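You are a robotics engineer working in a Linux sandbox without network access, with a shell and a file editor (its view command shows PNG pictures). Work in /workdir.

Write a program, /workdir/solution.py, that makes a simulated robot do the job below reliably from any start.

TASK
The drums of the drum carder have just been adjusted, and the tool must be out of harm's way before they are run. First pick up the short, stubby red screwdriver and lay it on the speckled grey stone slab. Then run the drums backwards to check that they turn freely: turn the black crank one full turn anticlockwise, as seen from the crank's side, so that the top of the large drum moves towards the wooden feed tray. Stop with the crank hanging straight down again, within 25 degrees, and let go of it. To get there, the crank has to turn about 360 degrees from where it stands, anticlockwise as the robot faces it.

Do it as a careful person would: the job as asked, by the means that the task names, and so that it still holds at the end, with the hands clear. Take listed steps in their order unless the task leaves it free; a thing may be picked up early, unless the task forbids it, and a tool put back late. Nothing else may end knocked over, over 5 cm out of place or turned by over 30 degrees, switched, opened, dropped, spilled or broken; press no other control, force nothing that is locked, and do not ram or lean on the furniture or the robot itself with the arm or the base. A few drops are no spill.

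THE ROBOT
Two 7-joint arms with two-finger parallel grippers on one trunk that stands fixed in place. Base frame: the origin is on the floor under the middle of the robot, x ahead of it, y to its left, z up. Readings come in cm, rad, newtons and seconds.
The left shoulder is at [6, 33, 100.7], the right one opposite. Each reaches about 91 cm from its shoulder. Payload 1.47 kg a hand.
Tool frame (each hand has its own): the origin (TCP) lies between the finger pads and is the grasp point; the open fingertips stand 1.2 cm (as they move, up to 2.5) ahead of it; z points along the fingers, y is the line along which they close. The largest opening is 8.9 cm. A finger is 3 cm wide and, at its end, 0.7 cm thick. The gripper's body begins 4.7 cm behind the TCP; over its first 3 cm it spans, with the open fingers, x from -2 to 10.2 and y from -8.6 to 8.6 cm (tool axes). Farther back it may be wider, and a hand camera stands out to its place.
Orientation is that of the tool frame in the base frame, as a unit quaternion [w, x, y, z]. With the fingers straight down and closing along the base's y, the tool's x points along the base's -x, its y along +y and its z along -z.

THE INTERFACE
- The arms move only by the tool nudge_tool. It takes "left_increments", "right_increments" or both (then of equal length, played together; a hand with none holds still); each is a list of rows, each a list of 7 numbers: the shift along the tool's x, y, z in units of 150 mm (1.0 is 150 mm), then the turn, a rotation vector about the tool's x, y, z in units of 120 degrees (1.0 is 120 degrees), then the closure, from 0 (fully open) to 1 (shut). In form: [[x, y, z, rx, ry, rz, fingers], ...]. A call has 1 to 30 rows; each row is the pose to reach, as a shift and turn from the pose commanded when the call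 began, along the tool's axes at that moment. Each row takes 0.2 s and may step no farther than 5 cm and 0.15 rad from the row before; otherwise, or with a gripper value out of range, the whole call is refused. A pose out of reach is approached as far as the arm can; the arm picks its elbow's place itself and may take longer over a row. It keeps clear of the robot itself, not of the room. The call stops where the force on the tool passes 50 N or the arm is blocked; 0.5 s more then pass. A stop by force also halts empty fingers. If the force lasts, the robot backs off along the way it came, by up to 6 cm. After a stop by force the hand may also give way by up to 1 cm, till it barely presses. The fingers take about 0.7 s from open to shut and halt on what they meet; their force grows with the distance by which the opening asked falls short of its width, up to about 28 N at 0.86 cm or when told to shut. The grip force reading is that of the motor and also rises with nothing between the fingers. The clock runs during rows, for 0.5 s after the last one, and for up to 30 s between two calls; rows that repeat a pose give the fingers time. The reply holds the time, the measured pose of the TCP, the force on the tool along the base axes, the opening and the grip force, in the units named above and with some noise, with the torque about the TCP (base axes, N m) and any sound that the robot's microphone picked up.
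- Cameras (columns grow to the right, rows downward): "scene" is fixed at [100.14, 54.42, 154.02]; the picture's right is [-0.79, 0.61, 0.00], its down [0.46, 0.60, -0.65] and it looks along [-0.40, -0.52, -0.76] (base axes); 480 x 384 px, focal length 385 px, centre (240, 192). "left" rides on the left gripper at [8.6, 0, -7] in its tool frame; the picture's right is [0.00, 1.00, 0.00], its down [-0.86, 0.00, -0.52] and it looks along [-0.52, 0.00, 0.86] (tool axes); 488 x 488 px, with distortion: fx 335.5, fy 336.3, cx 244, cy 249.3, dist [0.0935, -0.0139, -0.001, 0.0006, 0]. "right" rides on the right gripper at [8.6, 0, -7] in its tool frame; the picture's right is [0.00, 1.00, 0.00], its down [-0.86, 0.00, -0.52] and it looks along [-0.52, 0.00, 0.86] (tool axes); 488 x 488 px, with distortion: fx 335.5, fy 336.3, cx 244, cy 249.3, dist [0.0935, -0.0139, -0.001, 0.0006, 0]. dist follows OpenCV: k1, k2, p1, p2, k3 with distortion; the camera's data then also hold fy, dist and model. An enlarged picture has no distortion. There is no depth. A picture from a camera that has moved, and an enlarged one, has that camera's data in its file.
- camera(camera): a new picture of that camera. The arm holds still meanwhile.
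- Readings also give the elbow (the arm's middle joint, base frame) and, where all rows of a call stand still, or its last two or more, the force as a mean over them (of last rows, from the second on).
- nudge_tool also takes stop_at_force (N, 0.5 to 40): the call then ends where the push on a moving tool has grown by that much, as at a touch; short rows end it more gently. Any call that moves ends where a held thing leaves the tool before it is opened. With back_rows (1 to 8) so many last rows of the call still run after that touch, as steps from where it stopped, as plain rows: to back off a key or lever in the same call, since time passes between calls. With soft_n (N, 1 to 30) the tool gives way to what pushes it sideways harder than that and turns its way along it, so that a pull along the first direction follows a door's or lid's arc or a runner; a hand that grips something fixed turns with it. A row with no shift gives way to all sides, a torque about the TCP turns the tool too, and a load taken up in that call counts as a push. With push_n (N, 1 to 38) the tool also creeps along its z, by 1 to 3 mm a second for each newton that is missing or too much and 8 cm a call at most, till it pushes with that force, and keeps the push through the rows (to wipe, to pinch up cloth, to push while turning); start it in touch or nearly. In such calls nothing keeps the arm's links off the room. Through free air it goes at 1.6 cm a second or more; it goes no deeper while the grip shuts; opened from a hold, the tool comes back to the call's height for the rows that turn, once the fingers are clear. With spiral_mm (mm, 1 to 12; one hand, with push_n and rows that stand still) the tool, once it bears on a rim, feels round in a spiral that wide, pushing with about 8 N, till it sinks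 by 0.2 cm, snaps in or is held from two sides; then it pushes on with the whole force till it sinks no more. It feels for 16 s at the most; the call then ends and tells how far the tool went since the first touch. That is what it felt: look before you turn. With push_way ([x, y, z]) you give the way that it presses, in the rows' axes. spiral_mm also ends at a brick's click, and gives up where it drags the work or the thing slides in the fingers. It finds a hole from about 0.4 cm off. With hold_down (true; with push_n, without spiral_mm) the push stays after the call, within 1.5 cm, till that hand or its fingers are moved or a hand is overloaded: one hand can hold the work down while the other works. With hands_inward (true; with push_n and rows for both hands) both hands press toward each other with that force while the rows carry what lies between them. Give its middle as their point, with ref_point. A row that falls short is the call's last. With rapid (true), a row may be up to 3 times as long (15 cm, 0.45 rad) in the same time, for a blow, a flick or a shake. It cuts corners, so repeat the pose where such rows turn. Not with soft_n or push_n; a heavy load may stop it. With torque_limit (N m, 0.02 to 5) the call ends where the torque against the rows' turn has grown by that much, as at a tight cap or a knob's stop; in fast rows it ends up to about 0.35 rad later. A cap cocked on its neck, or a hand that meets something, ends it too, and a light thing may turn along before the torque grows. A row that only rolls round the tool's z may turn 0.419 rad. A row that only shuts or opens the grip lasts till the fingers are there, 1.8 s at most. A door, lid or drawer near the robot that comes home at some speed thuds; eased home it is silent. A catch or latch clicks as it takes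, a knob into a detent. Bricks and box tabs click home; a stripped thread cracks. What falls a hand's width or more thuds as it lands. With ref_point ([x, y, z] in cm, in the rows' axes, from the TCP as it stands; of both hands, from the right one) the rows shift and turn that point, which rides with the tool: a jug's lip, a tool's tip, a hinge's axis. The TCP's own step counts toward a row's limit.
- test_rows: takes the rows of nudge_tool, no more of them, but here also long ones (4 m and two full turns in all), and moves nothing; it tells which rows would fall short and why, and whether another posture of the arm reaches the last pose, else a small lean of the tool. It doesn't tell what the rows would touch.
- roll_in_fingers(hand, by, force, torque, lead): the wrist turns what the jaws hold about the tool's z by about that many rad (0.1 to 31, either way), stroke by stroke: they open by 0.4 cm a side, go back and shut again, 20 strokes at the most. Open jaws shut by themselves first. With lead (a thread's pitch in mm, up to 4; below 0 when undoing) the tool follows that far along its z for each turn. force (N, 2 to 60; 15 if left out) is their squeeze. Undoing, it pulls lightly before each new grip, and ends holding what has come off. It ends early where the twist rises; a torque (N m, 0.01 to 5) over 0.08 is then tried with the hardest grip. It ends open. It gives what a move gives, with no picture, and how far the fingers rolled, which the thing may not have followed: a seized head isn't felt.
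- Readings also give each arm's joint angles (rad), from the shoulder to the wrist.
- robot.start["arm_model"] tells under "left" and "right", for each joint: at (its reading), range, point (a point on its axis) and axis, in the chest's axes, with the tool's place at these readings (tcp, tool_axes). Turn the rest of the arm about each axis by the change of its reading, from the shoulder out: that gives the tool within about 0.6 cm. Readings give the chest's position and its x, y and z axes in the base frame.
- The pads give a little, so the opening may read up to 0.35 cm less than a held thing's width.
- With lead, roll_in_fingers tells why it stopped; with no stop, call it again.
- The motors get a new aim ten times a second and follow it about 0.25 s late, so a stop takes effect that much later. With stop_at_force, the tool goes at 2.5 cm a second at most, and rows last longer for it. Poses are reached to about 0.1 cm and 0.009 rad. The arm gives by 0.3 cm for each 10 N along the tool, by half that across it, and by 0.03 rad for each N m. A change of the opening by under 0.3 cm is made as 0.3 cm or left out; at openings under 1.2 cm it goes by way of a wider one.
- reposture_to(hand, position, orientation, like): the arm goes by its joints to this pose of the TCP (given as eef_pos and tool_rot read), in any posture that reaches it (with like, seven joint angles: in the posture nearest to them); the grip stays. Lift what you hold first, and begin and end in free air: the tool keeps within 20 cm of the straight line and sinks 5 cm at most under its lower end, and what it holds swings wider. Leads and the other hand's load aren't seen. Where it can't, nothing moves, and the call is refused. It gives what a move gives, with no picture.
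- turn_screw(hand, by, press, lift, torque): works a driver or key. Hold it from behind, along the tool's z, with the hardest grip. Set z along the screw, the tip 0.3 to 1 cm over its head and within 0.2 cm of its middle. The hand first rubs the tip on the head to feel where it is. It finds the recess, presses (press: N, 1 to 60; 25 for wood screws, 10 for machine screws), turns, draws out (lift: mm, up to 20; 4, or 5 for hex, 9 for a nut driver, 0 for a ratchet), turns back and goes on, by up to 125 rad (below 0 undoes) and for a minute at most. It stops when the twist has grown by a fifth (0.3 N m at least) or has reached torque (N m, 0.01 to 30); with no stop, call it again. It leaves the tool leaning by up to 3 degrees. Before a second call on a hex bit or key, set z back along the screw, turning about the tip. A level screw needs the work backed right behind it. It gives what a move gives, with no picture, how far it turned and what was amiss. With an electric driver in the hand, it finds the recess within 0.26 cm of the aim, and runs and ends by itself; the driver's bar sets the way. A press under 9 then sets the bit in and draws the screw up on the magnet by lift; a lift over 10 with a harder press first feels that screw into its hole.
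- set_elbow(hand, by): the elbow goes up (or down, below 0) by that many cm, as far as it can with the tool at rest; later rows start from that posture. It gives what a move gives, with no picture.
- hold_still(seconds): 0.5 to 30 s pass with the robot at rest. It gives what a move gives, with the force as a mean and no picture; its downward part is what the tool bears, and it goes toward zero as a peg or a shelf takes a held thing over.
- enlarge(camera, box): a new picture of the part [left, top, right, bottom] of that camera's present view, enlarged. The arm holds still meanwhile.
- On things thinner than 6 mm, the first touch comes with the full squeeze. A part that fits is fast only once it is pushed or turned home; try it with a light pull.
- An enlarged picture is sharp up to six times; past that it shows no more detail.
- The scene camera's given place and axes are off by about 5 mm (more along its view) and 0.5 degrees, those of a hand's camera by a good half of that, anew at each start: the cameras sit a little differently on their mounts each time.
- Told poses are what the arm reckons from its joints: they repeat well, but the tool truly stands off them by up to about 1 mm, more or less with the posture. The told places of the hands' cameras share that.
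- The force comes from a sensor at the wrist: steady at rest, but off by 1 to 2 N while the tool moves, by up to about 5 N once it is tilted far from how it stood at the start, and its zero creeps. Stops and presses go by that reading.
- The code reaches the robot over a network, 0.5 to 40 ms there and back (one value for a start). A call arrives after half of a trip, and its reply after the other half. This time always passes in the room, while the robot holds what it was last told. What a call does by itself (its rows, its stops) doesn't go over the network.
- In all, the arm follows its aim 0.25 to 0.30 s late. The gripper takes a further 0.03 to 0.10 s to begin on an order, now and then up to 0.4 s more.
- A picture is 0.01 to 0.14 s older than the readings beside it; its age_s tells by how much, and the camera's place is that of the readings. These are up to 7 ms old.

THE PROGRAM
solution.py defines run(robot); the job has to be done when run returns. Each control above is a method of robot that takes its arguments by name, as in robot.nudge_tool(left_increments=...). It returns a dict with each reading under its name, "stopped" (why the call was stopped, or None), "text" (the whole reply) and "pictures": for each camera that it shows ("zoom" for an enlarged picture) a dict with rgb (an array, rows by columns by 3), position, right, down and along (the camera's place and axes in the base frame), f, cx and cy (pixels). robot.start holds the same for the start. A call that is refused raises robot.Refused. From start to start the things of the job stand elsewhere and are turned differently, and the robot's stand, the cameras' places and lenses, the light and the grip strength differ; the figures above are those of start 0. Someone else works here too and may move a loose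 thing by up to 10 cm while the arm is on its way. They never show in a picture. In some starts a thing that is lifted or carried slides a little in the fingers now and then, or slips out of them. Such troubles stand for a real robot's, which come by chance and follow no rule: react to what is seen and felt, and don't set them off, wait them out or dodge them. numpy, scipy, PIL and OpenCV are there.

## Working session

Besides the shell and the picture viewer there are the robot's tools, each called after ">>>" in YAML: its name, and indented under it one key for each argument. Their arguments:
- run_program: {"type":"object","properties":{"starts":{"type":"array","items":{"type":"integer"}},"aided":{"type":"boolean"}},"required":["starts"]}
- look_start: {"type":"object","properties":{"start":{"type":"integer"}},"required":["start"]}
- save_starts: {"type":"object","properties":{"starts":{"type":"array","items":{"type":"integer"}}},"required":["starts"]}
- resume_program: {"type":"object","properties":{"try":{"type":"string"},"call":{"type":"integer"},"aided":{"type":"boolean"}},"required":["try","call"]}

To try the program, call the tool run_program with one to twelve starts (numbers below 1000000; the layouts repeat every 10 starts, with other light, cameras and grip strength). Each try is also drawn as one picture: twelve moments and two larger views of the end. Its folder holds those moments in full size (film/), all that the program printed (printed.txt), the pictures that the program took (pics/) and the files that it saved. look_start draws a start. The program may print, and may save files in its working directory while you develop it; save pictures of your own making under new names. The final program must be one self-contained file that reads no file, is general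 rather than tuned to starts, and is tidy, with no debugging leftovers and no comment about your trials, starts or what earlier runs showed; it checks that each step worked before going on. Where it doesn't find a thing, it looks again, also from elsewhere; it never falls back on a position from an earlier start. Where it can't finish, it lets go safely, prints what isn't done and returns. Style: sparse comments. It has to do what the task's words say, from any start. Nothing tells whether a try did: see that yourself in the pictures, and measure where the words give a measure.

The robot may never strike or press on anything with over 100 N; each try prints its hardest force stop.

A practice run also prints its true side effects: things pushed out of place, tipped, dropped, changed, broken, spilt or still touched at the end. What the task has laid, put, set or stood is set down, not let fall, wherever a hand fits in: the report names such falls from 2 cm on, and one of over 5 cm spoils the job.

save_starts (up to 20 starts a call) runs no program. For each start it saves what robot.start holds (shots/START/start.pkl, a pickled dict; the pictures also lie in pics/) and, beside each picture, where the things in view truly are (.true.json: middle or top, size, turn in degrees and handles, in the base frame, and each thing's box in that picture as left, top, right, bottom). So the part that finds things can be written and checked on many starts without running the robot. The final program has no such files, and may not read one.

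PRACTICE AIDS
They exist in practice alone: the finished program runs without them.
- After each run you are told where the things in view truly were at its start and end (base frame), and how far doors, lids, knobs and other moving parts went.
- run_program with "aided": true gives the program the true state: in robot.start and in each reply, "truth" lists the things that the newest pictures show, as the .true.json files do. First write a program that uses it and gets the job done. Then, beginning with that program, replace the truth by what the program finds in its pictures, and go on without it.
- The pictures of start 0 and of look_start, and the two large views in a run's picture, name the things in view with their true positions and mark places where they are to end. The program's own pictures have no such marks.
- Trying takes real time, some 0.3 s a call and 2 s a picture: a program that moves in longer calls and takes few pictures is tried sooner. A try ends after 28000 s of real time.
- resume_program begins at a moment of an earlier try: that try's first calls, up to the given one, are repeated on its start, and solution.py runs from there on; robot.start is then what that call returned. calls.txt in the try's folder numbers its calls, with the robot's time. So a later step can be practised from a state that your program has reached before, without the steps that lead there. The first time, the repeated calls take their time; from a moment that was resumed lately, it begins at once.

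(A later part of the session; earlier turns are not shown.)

>>> run_program:
  starts: [33,35,42,47,53,56]
  aided: true

```text
start 33: the program ran to its end; ended at 323 s after 184 calls; force stops 0; side effects: none; picture: runs/036_start33/film.png
truly, at the start (base frame, cm): stubby screwdriver middle [80.3, -2.8, 85.9], turned 135.0 degrees; granite slab middle [59.8, 20.3, 80.8], turned 2.0 degrees; crank middle [52.3, -8.6, 87.0], turned to 0.0 degrees (shut 0.0, open 360.0); crank side rear block screw middle [53.8, -13.0, 93.2], turned to -0.0 degrees (shut 0.0, open 360.0); yellow hold-down lever middle [46.6, -22.7, 88.8], turned to 0.0 degrees (shut 0.0, open 90.0); crank side bearing block middle [55.1, -11.6, 91.1], slid to -0.08 (shut -0.2, open 0.4); hold-down jaw middle [48.6, -20.6, 87.9], slid to -0.01 (shut -0.1, open 0.2); crank side front block screw middle [59.0, -7.8, 93.2], turned to -0.0 degrees (shut 0.0, open 360.0); crank grip middle [47.5, -5.8, 79.8], turned to 0.0 degrees (shut 0.0, open 360.0); rear cap screw middle [63.5, -3.2, 92.9], turned to -0.0 degrees (shut 0.0, open 360.0); fibre guard middle [64.8, -4.3, 92.9], slid to 0.0 (shut 0.0, open 0.8); fibre guard screw middle [64.8, -4.5, 92.8], turned to -0.0 degrees (shut 0.0, open 360.0); large drum middle [64.7, -20.4, 90.0], turned to 0.0 degrees (shut 0.0, open 360.0); ink pad middle [36.1, 34.0, 80.8], turned 135.0 degrees; front cap screw middle [68.3, 1.7, 92.9], turned to -0.0 degrees (shut 0.0, open 360.0); drum carder middle [70.8, -14.7, 87.7], turned 135.0 degrees
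truly, at the end (base frame, cm): stubby screwdriver middle [59.2, 19.7, 82.9], turned 177.0 degrees; granite slab middle [59.8, 20.3, 80.8], turned 2.0 degrees; crank middle [52.3, -8.6, 87.0], turned to 0.2 degrees (shut 0.0, open 360.0); yellow hold-down lever middle [46.6, -22.7, 88.8], turned to 0.0 degrees (shut 0.0, open 90.0); hold-down jaw middle [48.6, -20.6, 87.9], slid to -0.01 (shut -0.1, open 0.2); large drum middle [64.7, -20.4, 90.0], turned to 0.2 degrees (shut 0.0, open 360.0); crank side bearing block middle [55.1, -11.6, 91.1], slid to -0.08 (shut -0.2, open 0.4); pulley side bearing block middle [74.0, -30.6, 91.1], slid to 0.01 (shut -0.2, open 0.4); fibre guard middle [64.8, -4.3, 92.9], slid to 0.0 (shut 0.0, open 0.8); ink pad middle [36.1, 34.0, 80.8], turned 135.0 degrees; drum carder middle [70.8, -14.7, 87.7], turned 135.0 degrees; small drum middle [75.3, -11.7, 88.9], turned to 0.0 degrees (shut 0.0, open 360.0); front cap screw middle [68.3, 1.7, 92.9], turned to 0.0 degrees (shut 0.0, open 360.0)
truly, parts that move: crank turns from 0 (shut) to 360 (open) degrees: 0 at the start, 0 to 0.2 on the way, 0.2 at the end; crank side rear block screw turns from 0 (shut) to 360 (open) degrees: -0 at the start, -0 to -0 on the way, 0 at the end; yellow hold-down lever turns from 0 (shut) to 90 (open) degrees: 0 at the start, 0 to 0 on the way, 0 at the end; crank side bearing block slides from -2 (shut) to 4 (open) mm: -0.8 at the start, -0.8 to -0.8 on the way, -0.8 at the end; hold-down jaw slides from -1 (shut) to 2 (open) mm: -0.1 at the start, -0.1 to -0.1 on the way, -0.1 at the end; crank side front block screw turns from 0 (shut) to 360 (open) degrees: -0 at the start, -0 to -0 on the way, 0 at the end; crank grip turns from 0 (shut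) to 360 (open) degrees: 0 at the start, 0 to 0 on the way, -0 at the end; rear cap screw turns from 0 (shut) to 360 (open) degrees: -0 at the start, -0 to -0 on the way, 0 at the end

start 35: the program ran to its end; ended at 143 s after 71 calls; force stops 0; side effects: none; picture: runs/036_start35/film.png
truly, at the start (base frame, cm): stubby screwdriver middle [73.2, -9.9, 85.9], turned 135.0 degrees; granite slab middle [50.2, 12.0, 80.8], turned 138.0 degrees; crank middle [45.2, -15.7, 87.0], turned to 0.0 degrees (shut 0.0, open 360.0); crank side rear block screw middle [46.7, -20.1, 93.2], turned to -0.0 degrees (shut 0.0, open 360.0); yellow hold-down lever middle [39.6, -29.7, 88.8], turned to 0.0 degrees (shut 0.0, open 90.0); hold-down jaw middle [41.5, -27.7, 87.9], slid to -0.01 (shut -0.1, open 0.2); crank side bearing block middle [48.0, -18.7, 91.1], slid to -0.08 (shut -0.2, open 0.4); crank side front block screw middle [51.9, -14.9, 93.2], turned to -0.0 degrees (shut 0.0, open 360.0); front cap screw middle [61.2, -5.4, 92.9], turned to -0.0 degrees (shut 0.0, open 360.0); large drum middle [57.6, -27.5, 90.0], turned to 0.0 degrees (shut 0.0, open 360.0); fibre guard middle [57.8, -11.4, 92.9], slid to 0.0 (shut 0.0, open 0.8); ink pad middle [29.0, 26.9, 80.8], turned 135.0 degrees; fibre guard screw middle [57.8, -11.5, 92.8], turned to -0.0 degrees (shut 0.0, open 360.0); sponge middle [44.5, 38.9, 81.6]; pulley side rear block screw middle [65.7, -39.0, 93.2], turned to -0.0 degrees (shut 0.0, open 360.0); crank grip middle [40.5, -12.9, 79.8], turned to 0.0 degrees (shut 0.0, open 360.0)
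truly, at the end (base frame, cm): stubby screwdriver middle [51.5, 11.8, 82.9], turned 92.0 degrees; granite slab middle [50.2, 12.0, 80.8], turned 138.0 degrees; crank middle [45.2, -15.7, 87.0], turned to 0.2 degrees (shut 0.0, open 360.0); crank side rear block screw middle [46.7, -20.1, 93.2], turned to 0.0 degrees (shut 0.0, open 360.0); pulley side rear block screw middle [65.7, -39.0, 93.2], turned to 0.0 degrees (shut 0.0, open 360.0); large drum middle [57.6, -27.5, 90.0], turned to 0.2 degrees (shut 0.0, open 360.0); crank side front block screw middle [51.9, -14.9, 93.2], turned to 0.0 degrees (shut 0.0, open 360.0); crank side bearing block middle [48.0, -18.7, 91.1], slid to -0.08 (shut -0.2, open 0.4); pulley side bearing block middle [66.9, -37.7, 91.1], slid to 0.01 (shut -0.2, open 0.4); pulley side front block screw middle [70.8, -33.8, 93.2], turned to 0.0 degrees (shut 0.0, open 360.0); yellow hold-down lever middle [39.6, -29.7, 88.8], turned to 0.0 degrees (shut 0.0, open 90.0); hold-down jaw middle [41.5, -27.7, 87.9], slid to -0.01 (shut -0.1, open 0.2); fibre guard middle [57.8, -11.4, 92.9], slid to 0.0 (shut 0.0, open 0.8); fibre guard screw middle [57.8, -11.5, 92.8], turned to 0.0 degrees (shut 0.0, open 360.0); rear cap screw middle [56.5, -10.3, 92.9], turned to 0.0 degrees (shut 0.0, open 360.0); small drum middle [68.2, -18.7, 88.9], turned to 0.0 degrees (shut 0.0, open 360.0)
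truly, parts that move: crank turns from 0 (shut) to 360 (open) degrees: 0 at the start, 0 to 0.2 on the way, 0.2 at the end; crank side rear block screw turns from 0 (shut) to 360 (open) degrees: -0 at the start, -0 to -0 on the way, 0 at the end; yellow hold-down lever turns from 0 (shut) to 90 (open) degrees: 0 at the start, 0 to 0 on the way, 0 at the end; hold-down jaw slides from -1 (shut) to 2 (open) mm: -0.1 at the start, -0.1 to -0.1 on the way, -0.1 at the end; crank side bearing block slides from -2 (shut) to 4 (open) mm: -0.8 at the start, -0.8 to -0.8 on the way, -0.8 at the end; crank side front block screw turns from 0 (shut) to 360 (open) degrees: -0 at the start, -0 to -0 on the way, 0 at the end; front cap screw turns from 0 (shut) to 360 (open) degrees: -0 at the start, -0 to -0 on the way, 0 at the end; large drum turns from 0 (shut) to 360 (open) degrees: 0 at the start, 0 to 0.2 on the way, 0.2 at the end

start 42: the program ran to its end; ended at 121 s after 68 calls; force stops 0; side effects: none; picture: runs/036_start42/film.png
truly, at the start (base frame, cm): stubby screwdriver middle [73.2, -9.9, 85.9], turned 135.0 degrees; granite slab middle [54.6, 14.3, 80.8], turned 3.0 degrees; crank middle [45.2, -15.7, 87.0], turned to 0.0 degrees (shut 0.0, open 360.0); crank side rear block screw middle [46.7, -20.1, 93.2], turned to -0.0 degrees (shut 0.0, open 360.0); crank side bearing block middle [48.0, -18.7, 91.1], slid to -0.08 (shut -0.2, open 0.4); yellow hold-down lever middle [39.6, -29.7, 88.8], turned to 0.0 degrees (shut 0.0, open 90.0); hold-down jaw middle [41.5, -27.7, 87.9], slid to -0.01 (shut -0.1, open 0.2); crank side front block screw middle [51.9, -14.9, 93.2], turned to -0.0 degrees (shut 0.0, open 360.0); large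 drum middle [57.6, -27.5, 90.0], turned to 0.0 degrees (shut 0.0, open 360.0); rear cap screw middle [56.5, -10.3, 92.9], turned to -0.0 degrees (shut 0.0, open 360.0); fibre guard middle [57.8, -11.4, 92.9], slid to 0.0 (shut 0.0, open 0.8); fibre guard screw middle [57.8, -11.5, 92.8], turned to -0.0 degrees (shut 0.0, open 360.0); front cap screw middle [61.2, -5.4, 92.9], turned to -0.0 degrees (shut 0.0, open 360.0); ink pad middle [29.0, 26.9, 80.8], turned 135.0 degrees; crank grip middle [40.5, -12.9, 79.8], turned to 0.0 degrees (shut 0.0, open 360.0); sponge middle [44.5, 38.9, 81.6]
truly, at the end (base frame, cm): stubby screwdriver middle [54.6, 13.3, 82.9], turned 106.0 degrees; granite slab middle [54.6, 14.3, 80.8], turned 3.0 degrees; crank middle [45.2, -15.7, 87.0], turned to 0.1 degrees (shut 0.0, open 360.0); pulley side rear block screw middle [65.7, -39.0, 93.2], turned to 0.0 degrees (shut 0.0, open 360.0); large drum middle [57.6, -27.5, 90.0], turned to 0.1 degrees (shut 0.0, open 360.0); crank side bearing block middle [48.0, -18.7, 91.1], slid to -0.08 (shut -0.2, open 0.4); pulley side bearing block middle [66.9, -37.7, 91.1], slid to 0.01 (shut -0.2, open 0.4); pulley side front block screw middle [70.8, -33.8, 93.2], turned to 0.0 degrees (shut 0.0, open 360.0); yellow hold-down lever middle [39.6, -29.7, 88.8], turned to 0.0 degrees (shut 0.0, open 90.0); hold-down jaw middle [41.5, -27.7, 87.9], slid to -0.01 (shut -0.1, open 0.2); fibre guard middle [57.8, -11.4, 92.9], slid to 0.0 (shut 0.0, open 0.8); fibre guard screw middle [57.8, -11.5, 92.8], turned to 0.0 degrees (shut 0.0, open 360.0); rear cap screw middle [56.5, -10.3, 92.9], turned to 0.0 degrees (shut 0.0, open 360.0); small drum middle [68.2, -18.7, 88.9], turned to 0.0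 degrees (shut 0.0, open 360.0); drum carder middle [63.8, -21.8, 87.7], turned 135.0 degrees; sponge middle [44.5, 38.9, 81.6]
truly, parts that move: crank turns from 0 (shut) to 360 (open) degrees: 0 at the start, 0 to 0.1 on the way, 0.1 at the end; crank side rear block screw turns from 0 (shut) to 360 (open) degrees: -0 at the start, -0 to -0 on the way, 0 at the end; crank side bearing block slides from -2 (shut) to 4 (open) mm: -0.8 at the start, -0.8 to -0.8 on the way, -0.8 at the end; yellow hold-down lever turns from 0 (shut) to 90 (open) degrees: 0 at the start, 0 to 0 on the way, 0 at the end; hold-down jaw slides from -1 (shut) to 2 (open) mm: -0.1 at the start, -0.1 to -0.1 on the way, -0.1 at the end; crank side front block screw turns from 0 (shut) to 360 (open) degrees: -0 at the start, -0 to -0 on the way, 0 at the end; large drum turns from 0 (shut) to 360 (open) degrees: 0 at the start, 0 to 0.1 on the way, 0.1 at the end; rear cap screw turns from 0 (shut) to 360 (open) degrees: -0 at the start, -0 to -0 on the way, 0 at the end

start 47: the program ran to its end; ended at 123 s after 70 calls; force stops 0; side effects: none; picture: runs/036_start47/film.png
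truly, at the start (base frame, cm): stubby screwdriver middle [73.2, -9.9, 85.9], turned 135.0 degrees; granite slab middle [55.5, 18.0, 80.8], turned 58.0 degrees; crank middle [45.2, -15.7, 87.0], turned to 0.0 degrees (shut 0.0, open 360.0); crank side rear block screw middle [46.7, -20.1, 93.2], turned to -0.0 degrees (shut 0.0, open 360.0); crank side bearing block middle [48.0, -18.7, 91.1], slid to -0.08 (shut -0.2, open 0.4); crank side front block screw middle [51.9, -14.9, 93.2], turned to -0.0 degrees (shut 0.0, open 360.0); yellow hold-down lever middle [39.6, -29.7, 88.8], turned to 0.0 degrees (shut 0.0, open 90.0); hold-down jaw middle [41.5, -27.7, 87.9], slid to -0.01 (shut -0.1, open 0.2); rear cap screw middle [56.5, -10.3, 92.9], turned to -0.0 degrees (shut 0.0, open 360.0); large drum middle [57.6, -27.5, 90.0], turned to 0.0 degrees (shut 0.0, open 360.0); fibre guard middle [57.8, -11.4, 92.9], slid to 0.0 (shut 0.0, open 0.8); fibre guard screw middle [57.8, -11.5, 92.8], turned to -0.0 degrees (shut 0.0, open 360.0); crank grip middle [40.5, -12.9, 79.8], turned to 0.0 degrees (shut 0.0, open 360.0); drum carder middle [63.8, -21.8, 87.7], turned 135.0 degrees; small drum middle [68.2, -18.7, 88.9], turned to 0.0 degrees (shut 0.0, open 360.0); ink pad middle [29.0, 26.9, 80.8], turned 135.0 degrees
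truly, at the end (base frame, cm): stubby screwdriver middle [55.0, 16.4, 82.9], turned 85.0 degrees; granite slab middle [55.5, 18.0, 80.8], turned 58.0 degrees; crank middle [45.2, -15.7, 87.0], turned to 0.2 degrees (shut 0.0, open 360.0); pulley side rear block screw middle [65.7, -39.0, 93.2], turned to 0.0 degrees (shut 0.0, open 360.0); large drum middle [57.6, -27.5, 90.0], turned to 0.2 degrees (shut 0.0, open 360.0); crank side bearing block middle [48.0, -18.7, 91.1], slid to -0.08 (shut -0.2, open 0.4); pulley side bearing block middle [66.9, -37.7, 91.1], slid to 0.01 (shut -0.2, open 0.4); yellow hold-down lever middle [39.6, -29.7, 88.8], turned to 0.0 degrees (shut 0.0, open 90.0); hold-down jaw middle [41.5, -27.7, 87.9], slid to -0.01 (shut -0.1, open 0.2); fibre guard middle [57.8, -11.4, 92.9], slid to 0.0 (shut 0.0, open 0.8); fibre guard screw middle [57.8, -11.5, 92.8], turned to 0.0 degrees (shut 0.0, open 360.0); rear cap screw middle [56.5, -10.3, 92.9], turned to 0.0 degrees (shut 0.0, open 360.0); small drum middle [68.2, -18.7, 88.9], turned to 0.0 degrees (shut 0.0, open 360.0); drum carder middle [63.8, -21.8, 87.7], turned 135.0 degrees; doffer pin middle [79.6, -33.0, 80.9], turned 134.0 degrees; ink pad middle [29.0, 26.9, 80.8], turned 135.0 degrees
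truly, parts that move: crank turns from 0 (shut) to 360 (open) degrees: 0 at the start, 0 to 0.2 on the way, 0.2 at the end; crank side rear block screw turns from 0 (shut) to 360 (open) degrees: -0 at the start, -0 to -0 on the way, 0 at the end; crank side bearing block slides from -2 (shut) to 4 (open) mm: -0.8 at the start, -0.8 to -0.8 on the way, -0.8 at the end; crank side front block screw turns from 0 (shut) to 360 (open) degrees: -0 at the start, -0 to -0 on the way, 0 at the end; yellow hold-down lever turns from 0 (shut) to 90 (open) degrees: 0 at the start, 0 to 0 on the way, 0 at the end; hold-down jaw slides from -1 (shut) to 2 (open) mm: -0.1 at the start, -0.1 to -0.1 on the way, -0.1 at the end; rear cap screw turns from 0 (shut) to 360 (open) degrees: -0 at the start, -0 to -0 on the way, 0 at the end; large drum turns from 0 (shut) to 360 (open) degrees: 0 at the start, 0 to 0.2 on the way, 0.2 at the end

start 53: the program ran to its end; ended at 66 s after 43 calls; force stops 0; side effects: none; picture: runs/036_start53/film.png
truly, at the start (base frame, cm): stubby screwdriver middle [80.3, -2.8, 85.9], turned 135.0 degrees; granite slab middle [59.8, 20.3, 80.8], turned 2.0 degrees; crank middle [52.3, -8.6, 87.0], turned to 0.0 degrees (shut 0.0, open 360.0); yellow hold-down lever middle [46.6, -22.7, 88.8], turned to 0.0 degrees (shut 0.0, open 90.0); crank side rear block screw middle [53.8, -13.0, 93.2], turned to -0.0 degrees (shut 0.0, open 360.0); hold-down jaw middle [48.6, -20.6, 87.9], slid to -0.01 (shut -0.1, open 0.2); crank side bearing block middle [55.1, -11.6, 91.1], slid to -0.08 (shut -0.2, open 0.4); crank side front block screw middle [59.0, -7.8, 93.2], turned to -0.0 degrees (shut 0.0, open 360.0); ink pad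 middle [36.1, 34.0, 80.8], turned 135.0 degrees; rear cap screw middle [63.5, -3.2, 92.9], turned to -0.0 degrees (shut 0.0, open 360.0); crank grip middle [47.5, -5.8, 79.8], turned to 0.0 degrees (shut 0.0, open 360.0); fibre guard middle [64.8, -4.3, 92.9], slid to 0.0 (shut 0.0, open 0.8); fibre guard screw middle [64.8, -4.5, 92.8], turned to -0.0 degrees (shut 0.0, open 360.0); front cap screw middle [68.3, 1.7, 92.9], turned to -0.0 degrees (shut 0.0, open 360.0); large drum middle [64.7, -20.4, 90.0], turned to 0.0 degrees (shut 0.0, open 360.0); sponge middle [51.6, 46.0, 81.6]
truly, at the end (base frame, cm): stubby screwdriver middle [59.6, 18.2, 82.9], turned 114.0 degrees; granite slab middle [58.3, 17.6, 80.8], turned 3.0 degrees; crank middle [52.3, -8.6, 87.0], turned to 0.0 degrees (shut 0.0, open 360.0); yellow hold-down lever middle [46.6, -22.7, 88.8], turned to 0.0 degrees (shut 0.0, open 90.0); hold-down jaw middle [48.6, -20.6, 87.9], slid to -0.01 (shut -0.1, open 0.2); large drum middle [64.7, -20.4, 90.0], turned to 0.0 degrees (shut 0.0, open 360.0); crank side bearing block middle [55.1, -11.6, 91.1], slid to -0.08 (shut -0.2, open 0.4); pulley side bearing block middle [74.0, -30.6, 91.1], slid to 0.01 (shut -0.2, open 0.4); crank side front block screw middle [59.0, -7.8, 93.2], turned to 0.0 degrees (shut 0.0, open 360.0); pulley side front block screw middle [77.9, -26.7, 93.2], turned to 0.0 degrees (shut 0.0, open 360.0); sponge middle [51.6, 46.0, 81.6]; fibre guard middle [64.8, -4.3, 92.9], slid to 0.0 (shut 0.0, open 0.8); ink pad middle [36.1, 34.0, 80.8], turned 135.0 degrees; drum carder middle [70.8, -14.7, 87.7], turned 135.0 degrees; small drum middle [75.3, -11.7, 88.9], turned to 0.0 degrees (shut 0.0, open 360.0)
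truly, parts that move: crank turns from 0 (shut) to 360 (open) degrees: 0 at the start, 0 to 0 on the way, 0 at the end; yellow hold-down lever turns from 0 (shut) to 90 (open) degrees: 0 at the start, 0 to 0 on the way, 0 at the end; crank side rear block screw turns from 0 (shut) to 360 (open) degrees: -0 at the start, -0 to -0 on the way, 0 at the end; hold-down jaw slides from -1 (shut) to 2 (open) mm: -0.1 at the start, -0.1 to -0.1 on the way, -0.1 at the end; crank side bearing block slides from -2 (shut) to 4 (open) mm: -0.8 at the start, -0.8 to -0.8 on the way, -0.8 at the end; crank side front block screw turns from 0 (shut) to 360 (open) degrees: -0 at the start, -0 to -0 on the way, 0 at the end; rear cap screw turns from 0 (shut) to 360 (open) degrees: -0 at the start, -0 to -0 on the way, 0 at the end; crank grip turns from 0 (shut) to 360 (open) degrees: 0 at the start, 0 to 0 on the way, -0 at the end

start 56: the program ran to its end; ended at 230 s after 120 calls; force stops 0; side effects: stubby screwdriver was dropped, not set down; picture: runs/036_start56/film.png
truly, at the start (base frame, cm): stubby screwdriver middle [73.2, -9.9, 85.9], turned 135.0 degrees; granite slab middle [47.1, 14.2, 80.8], turned -42.0 degrees; crank middle [45.2, -15.7, 87.0], turned to 0.0 degrees (shut 0.0, open 360.0); crank side rear block screw middle [46.7, -20.1, 93.2], turned to -0.0 degrees (shut 0.0, open 360.0); yellow hold-down lever middle [39.6, -29.7, 88.8], turned to 0.0 degrees (shut 0.0, open 90.0); crank side bearing block middle [48.0, -18.7, 91.1], slid to -0.08 (shut -0.2, open 0.4); hold-down jaw middle [41.5, -27.7, 87.9], slid to -0.01 (shut -0.1, open 0.2); crank side front block screw middle [51.9, -14.9, 93.2], turned to -0.0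 degrees (shut 0.0, open 360.0); rear cap screw middle [56.5, -10.3, 92.9], turned to -0.0 degrees (shut 0.0, open 360.0); front cap screw middle [61.2, -5.4, 92.9], turned to -0.0 degrees (shut 0.0, open 360.0); fibre guard middle [57.8, -11.4, 92.9], slid to 0.0 (shut 0.0, open 0.8); fibre guard screw middle [57.8, -11.5, 92.8], turned to -0.0 degrees (shut 0.0, open 360.0); large drum middle [57.6, -27.5, 90.0], turned to 0.0 degrees (shut 0.0, open 360.0); crank grip middle [40.5, -12.9, 79.8], turned to 0.0 degrees (shut 0.0, open 360.0); ink pad middle [29.0, 26.9, 80.8], turned 135.0 degrees; drum carder middle [63.8, -21.8, 87.7], turned 135.0 degrees
truly, at the end (base frame, cm): stubby screwdriver middle [45.3, 13.6, 82.9], turned 123.0 degrees; granite slab middle [47.1, 14.2, 80.8], turned -42.0 degrees; crank middle [45.2, -15.7, 87.0], turned to 0.4 degrees (shut 0.0, open 360.0); pulley side rear block screw middle [65.7, -39.0, 93.2], turned to 0.0 degrees (shut 0.0, open 360.0); large drum middle [57.6, -27.5, 90.0], turned to 0.4 degrees (shut 0.0, open 360.0); crank side front block screw middle [51.9, -14.9, 93.2], turned to 0.0 degrees (shut 0.0, open 360.0); crank side bearing block middle [48.0, -18.7, 91.1], slid to -0.08 (shut -0.2, open 0.4); pulley side bearing block middle [66.9, -37.7, 91.1], slid to 0.01 (shut -0.2, open 0.4); yellow hold-down lever middle [39.6, -29.7, 88.8], turned to 0.0 degrees (shut 0.0, open 90.0); hold-down jaw middle [41.5, -27.7, 87.9], slid to -0.01 (shut -0.1, open 0.2); fibre guard middle [57.8, -11.4, 92.9], slid to 0.0 (shut 0.0, open 0.8); fibre guard screw middle [57.8, -11.5, 92.8], turned to 0.0 degrees (shut 0.0, open 360.0); rear cap screw middle [56.5, -10.3, 92.9], turned to 0.0 degrees (shut 0.0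, open 360.0); small drum middle [68.2, -18.7, 88.9], turned to 0.1 degrees (shut 0.0, open 360.0); drum carder middle [63.8, -21.8, 87.7], turned 135.0 degrees; sponge middle [44.5, 38.9, 81.6]
truly, parts that move: crank turns from 0 (shut) to 360 (open) degrees: 0 at the start, 0 to 0.4 on the way, 0.4 at the end; crank side rear block screw turns from 0 (shut) to 360 (open) degrees: -0 at the start, -0 to -0 on the way, 0 at the end; yellow hold-down lever turns from 0 (shut) to 90 (open) degrees: 0 at the start, 0 to 0 on the way, 0 at the end; crank side bearing block slides from -2 (shut) to 4 (open) mm: -0.8 at the start, -0.8 to -0.8 on the way, -0.8 at the end; hold-down jaw slides from -1 (shut) to 2 (open) mm: -0.1 at the start, -0.1 to -0.1 on the way, -0.1 at the end; crank side front block screw turns from 0 (shut) to 360 (open) degrees: -0 at the start, -0 to -0 on the way, 0 at the end; rear cap screw turns from 0 (shut) to 360 (open) degrees: -0 at the start, -0 to -0 on the way, 0 at the end; front cap screw turns from 0 (shut) to 360 (open) degrees: -0 at the start, -0 to -0 on the way, 0 at the end
```

```bash
cd /workdir && grep -v "^   [0-9l]" runs/036_start56/log.txt | cut -c1-170 | grep -v "carries\|slab_middle" | head -90; cat runs/036_start56/printed.txt | tail
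```

```text
best_fit  -> (C[[ 45.91 -15.59  79.95] -44.91], ., 0.98)
view 1 left TRUE stubby [73.2, -9.9, 85.9] yaw 135.0 tilt 0 TRUE granit [47.1, 14.2, 80.8] yaw -42.0 tilt 0
best_fit  -> (C[[ 45.95 -15.54  79.84] -44.79], ., 0.99)
fit_handle  -> (D[[73.3  -9.88 85.77] own [15.43 23.28  5.93] yaw 315.5 pitch -0.0], 0.16)
fit_handle  -> (None, inf)
plan_grasp  -> G[-4.4 w1.7 s1 -3.2 [19.  5. -0.] hold 0.91 sc 6.40]
view 2 left TRUE stubby [73.2, -9.9, 85.9] yaw 135.0 tilt 0 TRUE granit [47.1, 14.2, 80.8] yaw -42.0 tilt 0
fit_handle  -> (D[[73.19 -9.76 85.77] own [15.26 23.3   5.93] yaw 315.7 pitch -0.0], 0.10)
view 3 left TRUE stubby [73.2, -9.9, 85.9] yaw 135.0 tilt 0 TRUE granit [47.1, 14.2, 80.8] yaw -42.0 tilt 0
fit_handle  -> (D[[73.25 -9.78 85.77] own [15.32 23.32  5.93] yaw 315.5 pitch -0.0], 0.13)
view 4 left TRUE stubby [73.2, -9.9, 85.9] yaw 135.0 tilt 0 TRUE granit [47.1, 14.2, 80.8] yaw -42.0 tilt 0
fit_handle  -> (D[[73.24 -9.76 85.77] own [15.3  23.33  5.93] yaw 315.3 pitch -0.0], 0.15)
pick_up  -> True
plan_laying  -> ([43.59 17.28 84.65], #, D[[45.29 13.67 82.88] own [-21.05  20.27   3.03] yaw 297.5 pitch 0.0])
FORCED DROP 6.924448351703689 [ 2.83 24.45 23.52]
lay_on_slab RAISED Slipped()
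view 5 left TRUE stubby [66.4, -3.1, 86.7] yaw 117.0 tilt 37 TRUE granit [47.1, 14.2, 80.8] yaw -42.0 tilt 0
fit_handle  -> (D[[66.42 -2.85 87.79] own [ 5.59 23.43  7.94] yaw 299.7 pitch 20.9], 0.20)
plan_grasp  -> G[1.5 w4.6 s1 3.7 [22. 18. -6.] hold 1.33 sc 5.94]
view 6 left TRUE stubby [66.4, -3.1, 86.7] yaw 117.0 tilt 37 TRUE granit [47.1, 14.2, 80.8] yaw -42.0 tilt 0
fit_handle  -> (D[[66.42 -3.01 86.51] own [ 5.7  23.32  6.67] yaw 296.8 pitch -11.1], 0.25)
pick_up  -> False
view 7 left TRUE stubby [66.4, -3.1, 86.7] yaw 117.0 tilt 37 TRUE granit [47.1, 14.2, 80.8] yaw -42.0 tilt 0
fit_handle  -> (D[[66.43 -3.02 86.51] own [ 5.72 23.32  6.66] yaw 296.5 pitch -11.1], 0.24)
plan_grasp  -> G[1.5 w4.6 s1 3.1 [ 35.   7. -14.] hold 0.60 sc 4.67]
view 8 left TRUE stubby [66.4, -3.1, 86.7] yaw 117.0 tilt 37 TRUE granit [47.1, 14.2, 80.8] yaw -42.0 tilt 0
fit_handle  -> (D[[66.53 -2.99 86.91] own [ 5.77 23.4   7.06] yaw 297.3 pitch -17.6], 0.26)
pick_up  -> False
view 9 left TRUE stubby [66.4, -3.1, 86.7] yaw 117.0 tilt 37 TRUE granit [47.1, 14.2, 80.8] yaw -42.0 tilt 0
fit_handle  -> (D[[66.46 -2.94 86.58] own [ 5.68 23.39  6.73] yaw 298.4 pitch -12.2], 0.22)
plan_grasp  -> G[1.5 w4.6 s1 3.3 [ 36.   6. -17.] hold 0.64 sc 4.49]
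plan_drag  -> DR[left way [9.73 0.81 0.  ] z [ 0.65 -0.1  -0.75] at [ 7.04 23.16 10.35] sc 6.1]
draw_out  -> [73.94 -9.22 86.58]
view 10 left TRUE stubby [67.6, -3.5, 86.5] yaw 124.0 tilt 7 TRUE granit [47.1, 14.2, 80.8] yaw -42.0 tilt 0
fit_handle  -> (D[[67.63 -3.5  86.34] own [ 6.9  23.82  6.5 ] yaw 304.1 pitch -8.4], 0.04)
plan_grasp  -> G[-4.4 w3.1 s1 -5.4 [  7. -30.  -8.] hold 0.10 sc 4.92]
plan_drag  -> DR[left way [8.07 0.15 0.  ] z [ 0.51  0.   -0.86] at [ 8.95 22.88 10.46] sc 5.9]
draw_out  -> [73.46 -9.08 86.34]
view 11 left TRUE stubby [72.6, -8.4, 85.9] yaw 123.0 tilt 0 TRUE granit [47.1, 14.2, 80.8] yaw -42.0 tilt 0
fit_handle  -> (D[[72.64 -8.35 85.77] own [13.88 23.91  5.93] yaw 303.2 pitch -0.0], 0.10)
plan_grasp  -> G[-4.4 w1.3 s1 -3.0 [ 14. -15.  -0.] hold 0.90 sc 5.27]
view 12 left TRUE stubby [72.6, -8.4, 85.9] yaw 123.0 tilt 0 TRUE granit [47.1, 14.2, 80.8] yaw -42.0 tilt 0
fit_handle  -> (D[[72.67 -8.21 85.77] own [13.8  24.02  5.93] yaw 304.4 pitch -0.0], 0.32)
view 13 left TRUE stubby [72.6, -8.4, 85.9] yaw 123.0 tilt 0 TRUE granit [47.1, 14.2, 80.8] yaw -42.0 tilt 0
fit_handle  -> (D[[72.65 -8.23 85.77] own [13.8  24.    5.93] yaw 304.7 pitch -0.0], 0.26)
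view 14 left TRUE stubby [72.6, -8.4, 85.9] yaw 123.0 tilt 0 TRUE granit [47.1, 14.2, 80.8] yaw -42.0 tilt 0
fit_handle  -> (D[[72.67 -8.19 85.77] own [13.79 24.04  5.93] yaw 304.1 pitch -0.0], 0.24)
pick_up  -> True
plan_laying  -> ([41.73 14.1  84.71], #, D[[45.29 13.67 82.88] own [-21.05  20.27   3.03] yaw 345.1 pitch 0.0])
FORCED DROP 2.9718363159236647 [-0.76 19.38 21.67]
lay_on_slab RAISED Slipped()
view 15 left TRUE stubby [67.5, -3.1, 86.5] yaw 137.0 tilt 60 TRUE granit [47.1, 14.2, 80.8] yaw -42.0 tilt 0
fit_handle  -> (D[[67.61 -2.88 86.35] own [ 6.45 24.25  6.51] yaw 316.8 pitch -8.7], 0.19)
plan_grasp  -> G[-4.4 w3.1 s1 -5.4 [ 7. -1. -2.] hold 0.10 sc 4.90]
plan_drag  -> DR[left way [ 8.83 -0.81  0.  ] z [ 0.5  -0.04 -0.86] at [ 8.38 24.43 10.43] sc 5.9]
draw_out  -> [73.31 -9.67 86.35]
view 16 left TRUE stubby [72.2, -8.6, 85.9] yaw 137.0 tilt 60 TRUE granit [47.1, 14.2, 80.8] yaw -42.0 tilt 0
fit_handle  -> (D[[72.31 -8.59 85.77] own [13.81 23.5   5.93] yaw 317.4 pitch -0.0], 0.14)
plan_grasp  -> G[-4.4 w1.7 s1 -3.1 [19.  5.  0.] hold 0.98 sc 6.40]
view 17 left TRUE stubby [72.2, -8.6, 85.9] yaw 137.0 tilt 60 TRUE granit [47.1, 14.2, 80.8] yaw -42.0 tilt 0
fit_handle  -> (D[[72.2  -8.55 85.77] own [13.71 23.46  5.93] yaw 317.6 pitch -0.0], 0.10)
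view 18 left TRUE stubby [72.2, -8.6, 85.9] yaw 137.0 tilt 60 TRUE granit [47.1, 14.2, 80.8] yaw -42.0 tilt 0
fit_handle  -> (D[[72.22 -8.57 85.77] own [13.73 23.45  5.93] yaw 317.6 pitch -0.0], 0.16)
view 19 left TRUE stubby [72.2, -8.6, 85.9] yaw 137.0 tilt 60 TRUE granit [47.1, 14.2, 80.8] yaw -42.0 tilt 0
fit_handle  -> (D[[72.22 -8.56 85.77] own [13.73 23.46  5.93] yaw 317.5 pitch -0.0], 0.14)
pick_up  -> True
plan_laying  -> ([43.9  17.26 84.64], #, D[[45.29 13.67 82.88] own [-21.05  20.27   3.03] yaw 293.4 pitch 0.0])
FORCED DROP 6.347752987812775 [ 2.34 24.15 19.74]
lay_on_slab RAISED Slipped()
view 20 left TRUE stubby [67.1, -2.2, 86.6] yaw 143.0 tilt 9 TRUE granit [47.1, 14.2, 80.8] yaw -42.0 tilt 0
fit_handle  -> (D[[67.1  -2.09 86.52] own [ 5.53 24.44  6.67] yaw 322.4 pitch -11.2], 0.11)
plan_grasp  -> None
plan_drag  -> DR[left way [ 9.57 -1.22  0.  ] z [ 0.48 -0.07 -0.87] at [ 7.38 26.06 10.34] sc 5.9]
draw_out  -> [73.03 -9.69 86.52]
view 21 left TRUE stubby [71.6, -7.8, 85.9] yaw 141.0 tilt 0 TRUE granit [47.1, 14.2, 80.8] yaw -42.0 tilt 0
fit_handle  -> (D[[71.68 -7.78 85.77] own [12.8  23.63  5.93] yaw 321.4 pitch -0.0], 0.12)
plan_grasp  -> G[-4.4 w1.7 s1 -3.1 [17.  6.  0.] hold 1.00 sc 6.40]
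view 22 left TRUE stubby [71.6, -7.8, 85.9] yaw 141.0 tilt 0 TRUE granit [47.1, 14.2, 80.8] yaw -42.0 tilt 0
fit_handle  -> (D[[71.57 -7.68 85.77] own [12.65 23.62  5.93] yaw 321.6 pitch -0.0], 0.10)
view 23 left TRUE stubby [71.6, -7.8, 85.9] yaw 141.0 tilt 0 TRUE granit [47.1, 14.2, 80.8] yaw -42.0 tilt 0
fit_handle  -> (D[[71.63 -7.7  85.77] own [12.7  23.66  5.93] yaw 321.6 pitch -0.0], 0.15)
view 24 left TRUE stubby [71.6, -7.8, 85.9] yaw 141.0 tilt 0 TRUE granit [47.1, 14.2, 80.8] yaw -42.0 tilt 0
fit_handle  -> (D[[71.59 -7.71 85.77] own [12.69 23.62  5.93] yaw 321.6 pitch -0.0], 0.14)
pick_up  -> True
plan_laying  -> ([43.35 16.97 84.65], #, D[[45.29 13.67 82.88] own [-21.05  20.27   3.03] yaw 303.4 pitch 0.0])
view 25 left TRUE stubby [45.5, 13.7, 86.9] yaw 123.0 tilt 1 TRUE granit [47.1, 14.2, 80.8] yaw -42.0 tilt 0
view 26 left TRUE stubby [45.3, 13.5, 84.1] yaw 123.0 tilt 1 TRUE granit [47.1, 14.2, 80.8] yaw -42.0 tilt 0
view 27 left TRUE stubby [45.3, 13.6, 82.9] yaw 123.0 tilt 0 TRUE granit [47.1, 14.2, 80.8] yaw -42.0 tilt 0
lay_on_slab  -> [45.29 13.67 82.88]
view 28 left TRUE stubby [45.3, 13.6, 82.9] yaw 123.0 tilt 0 TRUE granit [47.1, 14.2, 80.8] yaw -42.0 tilt 0
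```

```bash
cd /workdir && for s in 33 35 42 47 53; do echo == $s; grep "FORCED\|plan_drag\|RAISED\|pick_up\|plan_grasp" runs/036_start$s/log.txt | cut -c1-130; done
```

```text
== 33
plan_grasp  -> G[-4.4 w1.7 s1 -2.9 [29.  6. -0.] hold 0.64 sc 6.12]
pick_up  -> True
FORCED DROP 6.498204704927131 [ 2.33 24.5  14.28]
lay_on_slab RAISED Slipped()
plan_grasp  -> None
plan_drag  -> DR[left way [ 9.88 -1.4   0.  ] z [ 0.61  0.02 -0.79] at [ 7.25 25.18 10.52] sc 5.9]
plan_grasp  -> G[-4.4 w1.7 s1 -2.9 [26.  2. -0.] hold 0.87 sc 6.14]
pick_up  -> True
FORCED DROP 0.6088900553973337 [-3.26 24.21 13.46]
lay_on_slab RAISED Slipped()
plan_grasp  -> G[-4.4 w3.1 s1 -4.0 [-14.  -6.  -7.] hold 0.91 sc 6.26]
pick_up  -> False
plan_grasp  -> G[-4.4 w2.3 s1 -5.1 [-0. 29. 11.] hold 0.17 sc 5.48]
plan_drag  -> DR[left way [-0.31  9.28  0.  ] z [ 0.89 -0.31 -0.32] at [-0.05 25.07  4.94] sc 4.5]
plan_grasp  -> G[1.5 w4.6 s1 3.2 [23.  0. -0.] hold 1.04 sc 6.50]
pick_up  -> True
lay_on_slab RAISED Slipped()
plan_grasp  -> G[1.5 w4.6 s1 2.8 [23. -0.  0.] hold 0.94 sc 6.50]
pick_up  -> True
lay_on_slab RAISED Slipped()
plan_grasp  -> G[1.5 w4.6 s1 3.5 [23.  0.  0.] hold 1.02 sc 6.50]
pick_up  -> True
lay_on_slab RAISED Slipped()
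plan_grasp  -> G[1.5 w4.6 s1 3.4 [23. -0. -0.] hold 1.03 sc 6.50]
pick_up  -> False
plan_grasp  -> G[1.5 w4.6 s1 3.4 [23.  0. -0.] hold 1.03 sc 6.50]
pick_up  -> False
plan_grasp  -> G[1.5 w4.6 s1 3.6 [23.  0. -0.] hold 1.01 sc 6.50]
plan_drag  -> DR[left way [8.22 4.98 0.  ] z [ 0.14  0.04 -0.99] at [-10.16  30.38   6.14] sc 7.2]
plan_grasp  -> G[1.5 w4.6 s1 3.9 [23.  0. -0.] hold 0.94 sc 6.50]
pick_up  -> False
plan_grasp  -> G[1.5 w4.6 s1 3.2 [23.  0. -0.] hold 1.42 sc 6.50]
pick_up  -> False
plan_grasp  -> G[1.5 w4.6 s1 3.4 [23.  0. -0.] hold 1.43 sc 6.50]
plan_drag  -> DR[left way [7.47 6.55 0.  ] z [ 0.2   0.14 -0.97] at [-4.61 30.66  7.3 ] sc 6.0]
plan_grasp  -> G[1.5 w4.6 s1 3.6 [23.  0.  0.] hold 1.01 sc 6.50]
pick_up  -> False
plan_grasp  -> G[-4.4 w2.3 s1 -3.2 [23. -0. -0.] hold 1.16 sc 6.50]
pick_up  -> False
plan_grasp  -> G[-4.4 w3.1 s1 -3.4 [23.  0. -0.] hold 1.06 sc 6.50]
plan_drag  -> DR[left way [5.34 3.83 0.  ] z [ 0.26  0.11 -0.96] at [-2.88 33.69  6.63] sc 6.0]
plan_grasp  -> G[-4.4 w2.3 s1 -3.0 [23. -0.  0.] hold 1.00 sc 6.50]
pick_up  -> False
plan_grasp  -> G[-4.4 w2.3 s1 -3.4 [23.  0.  0.] hold 1.07 sc 6.50]
pick_up  -> True
== 35
plan_grasp  -> G[-4.4 w1.7 s1 -3.2 [19.  5. -0.] hold 0.91 sc 6.40]
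pick_up  -> False
plan_grasp  -> G[-4.4 w1.7 s1 -3.0 [11. 35.  1.] hold 0.12 sc 4.55]
plan_drag  -> DR[left way [5.44 3.6  0.  ] z [ 0.54 -0.08 -0.84] at [11.64 21.    9.95] sc 5.7]
plan_grasp  -> G[-4.4 w1.7 s1 -3.1 [19.  6. -0.] hold 0.92 sc 6.39]
pick_up  -> True
FORCED DROP 4.275915757240333 [ 0.43 23.98 13.97]
lay_on_slab RAISED Slipped()
plan_grasp  -> None
plan_drag  -> DR[left way [10.   -0.16  0.  ] z [ 0.41 -0.09 -0.91] at [ 4.84 24.14 10.92] sc 7.1]
plan_grasp  -> G[1.5 w4.6 s1 3.9 [59. -9.  8.] hold 0.29 sc 5.58]
pick_up  -> True
FORCED DROP 1.274749819460646 [ 2.61 24.25 17.44]
== 42
plan_grasp  -> G[-4.4 w1.7 s1 -3.2 [19.  5.  0.] hold 0.91 sc 6.40]
pick_up  -> False
plan_grasp  -> G[-4.4 w3.1 s1 -2.9 [ 44.   3. -21.] hold 0.50 sc 5.83]
pick_up  -> True
FORCED DROP 2.843660958866111 [-1.41 26.82 15.51]
lay_on_slab RAISED Slipped()
plan_grasp  -> G[-4.4 w3.1 s1 -4.2 [ 57. -17.  -2.] hold 0.33 sc 4.98]
pick_up  -> True
lay_on_slab RAISED Slipped()
plan_grasp  -> G[1.5 w4.6 s1 4.7 [28. -0.  0.] hold 0.70 sc 5.37]
pick_up  -> True
FORCED DROP 3.0896325908528506 [ 6.2  23.99 17.53]
== 47
plan_grasp  -> G[-4.4 w1.7 s1 -3.4 [18.  5. -1.] hold 0.87 sc 6.32]
pick_up  -> True
FORCED DROP 7.094658733064956 [ 2.84 25.3  14.41]
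lay_on_slab RAISED Slipped()
plan_grasp  -> None
plan_drag  -> DR[left way [ 9.55 -1.43  0.  ] z [ 0.51 -0.07 -0.86] at [ 7.86 25.3  10.51] sc 5.9]
plan_grasp  -> G[-4.4 w1.7 s1 -3.0 [23. -0. -0.] hold 1.02 sc 6.04]
pick_up  -> True
FORCED DROP 4.494259689800047 [ 0.46 25.26 14.05]
lay_on_slab RAISED Slipped()
plan_grasp  -> G[1.5 w4.6 s1 3.6 [36.  2.  3.] hold 0.90 sc 5.70]
pick_up  -> True
FORCED DROP 2.1025575108289707 [ 3.56 25.49 16.9 ]
== 53
plan_grasp  -> G[-4.4 w1.7 s1 -2.9 [29.  7. -0.] hold 0.63 sc 6.11]
pick_up  -> True
FORCED DROP 2.0361620995534127 [-2.05 24.91 13.72]
lay_on_slab RAISED Slipped()
plan_grasp  -> G[1.5 w4.6 s1 3.4 [23.  0. -0.] hold 1.03 sc 6.50]
pick_up  -> True
```

```bash
cd /workdir && for d in runs/028_* runs/026_* runs/036_*; do echo "$d $(grep -A1 plan_laying $d/log.txt 2>/dev/null| grep lift | tr -d '\n')"; done; grep -A12 "plan_laying" runs/036_start56/log.txt | tail -14 | cut -c1-150
```

```text
runs/028_start7000 
runs/028_start7111 
runs/028_start7222 
runs/028_start7333 
runs/028_start7444 
runs/028_start7555 
runs/028_start7666 
runs/028_start7777 
runs/028_start7888 
runs/028_start7999 
runs/028_start8046 
runs/028_start8159 
runs/026_start5 
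runs/026_start6 
runs/036_start33 
runs/036_start35 
runs/036_start42 
runs/036_start47 
runs/036_start53 
runs/036_start56    lift (10, 0)
--
plan_laying  -> ([43.35 16.97 84.65], #, D[[45.29 13.67 82.88] own [-21.05  20.27   3.03] yaw 303.4 pitch 0.0])
   lift (10, 0)
   216.3 l n11 [59.33  4.32 96.81] err 0.06 w 0.59 F [0.9, 1.2, 0.3]  q [0.3 0.3 0.1] 
   219.1 l n11 [43.35 16.97 88.65] err 0.18 w 0.59 F [0.7, 1.0, 0.2]  q [ 0.2 -0.2  0.1] 
view 25 left TRUE stubby [45.5, 13.7, 86.9] yaw 123.0 tilt 1 TRUE granit [47.1, 14.2, 80.8] yaw -42.0 tilt 0
slab_middle  -> [45.05 14.63 81.44]
   220.8 l n4 [43.35 16.97 85.85] err 0.10 w 0.59 F [0.5, 1.3, 0.0] 8 q [ 0.3 -0.1  0.1] 
view 26 left TRUE stubby [45.3, 13.5, 84.1] yaw 123.0 tilt 1 TRUE granit [47.1, 14.2, 80.8] yaw -42.0 tilt 0
carries  -> True
   222.5 l n4 [43.35 16.97 84.25] err 0.38 w 0.59 F [0.8, 1.5, 1.0] 4 q [ 0.3 -0.1  0.1] stopped in row 4 (left hand): the force on the tool changed b
   223.9 l n4 [43.4  16.95 84.62] err 0.01 w 0.59 F [0.8, 1.6, 1.0]  q [ 0.3 -0.1  0.1] 
view 27 left TRUE stubby [45.3, 13.6, 82.9] yaw 123.0 tilt 0 TRUE granit [47.1, 14.2, 80.8] yaw -42.0 tilt 0
carries  -> True
```

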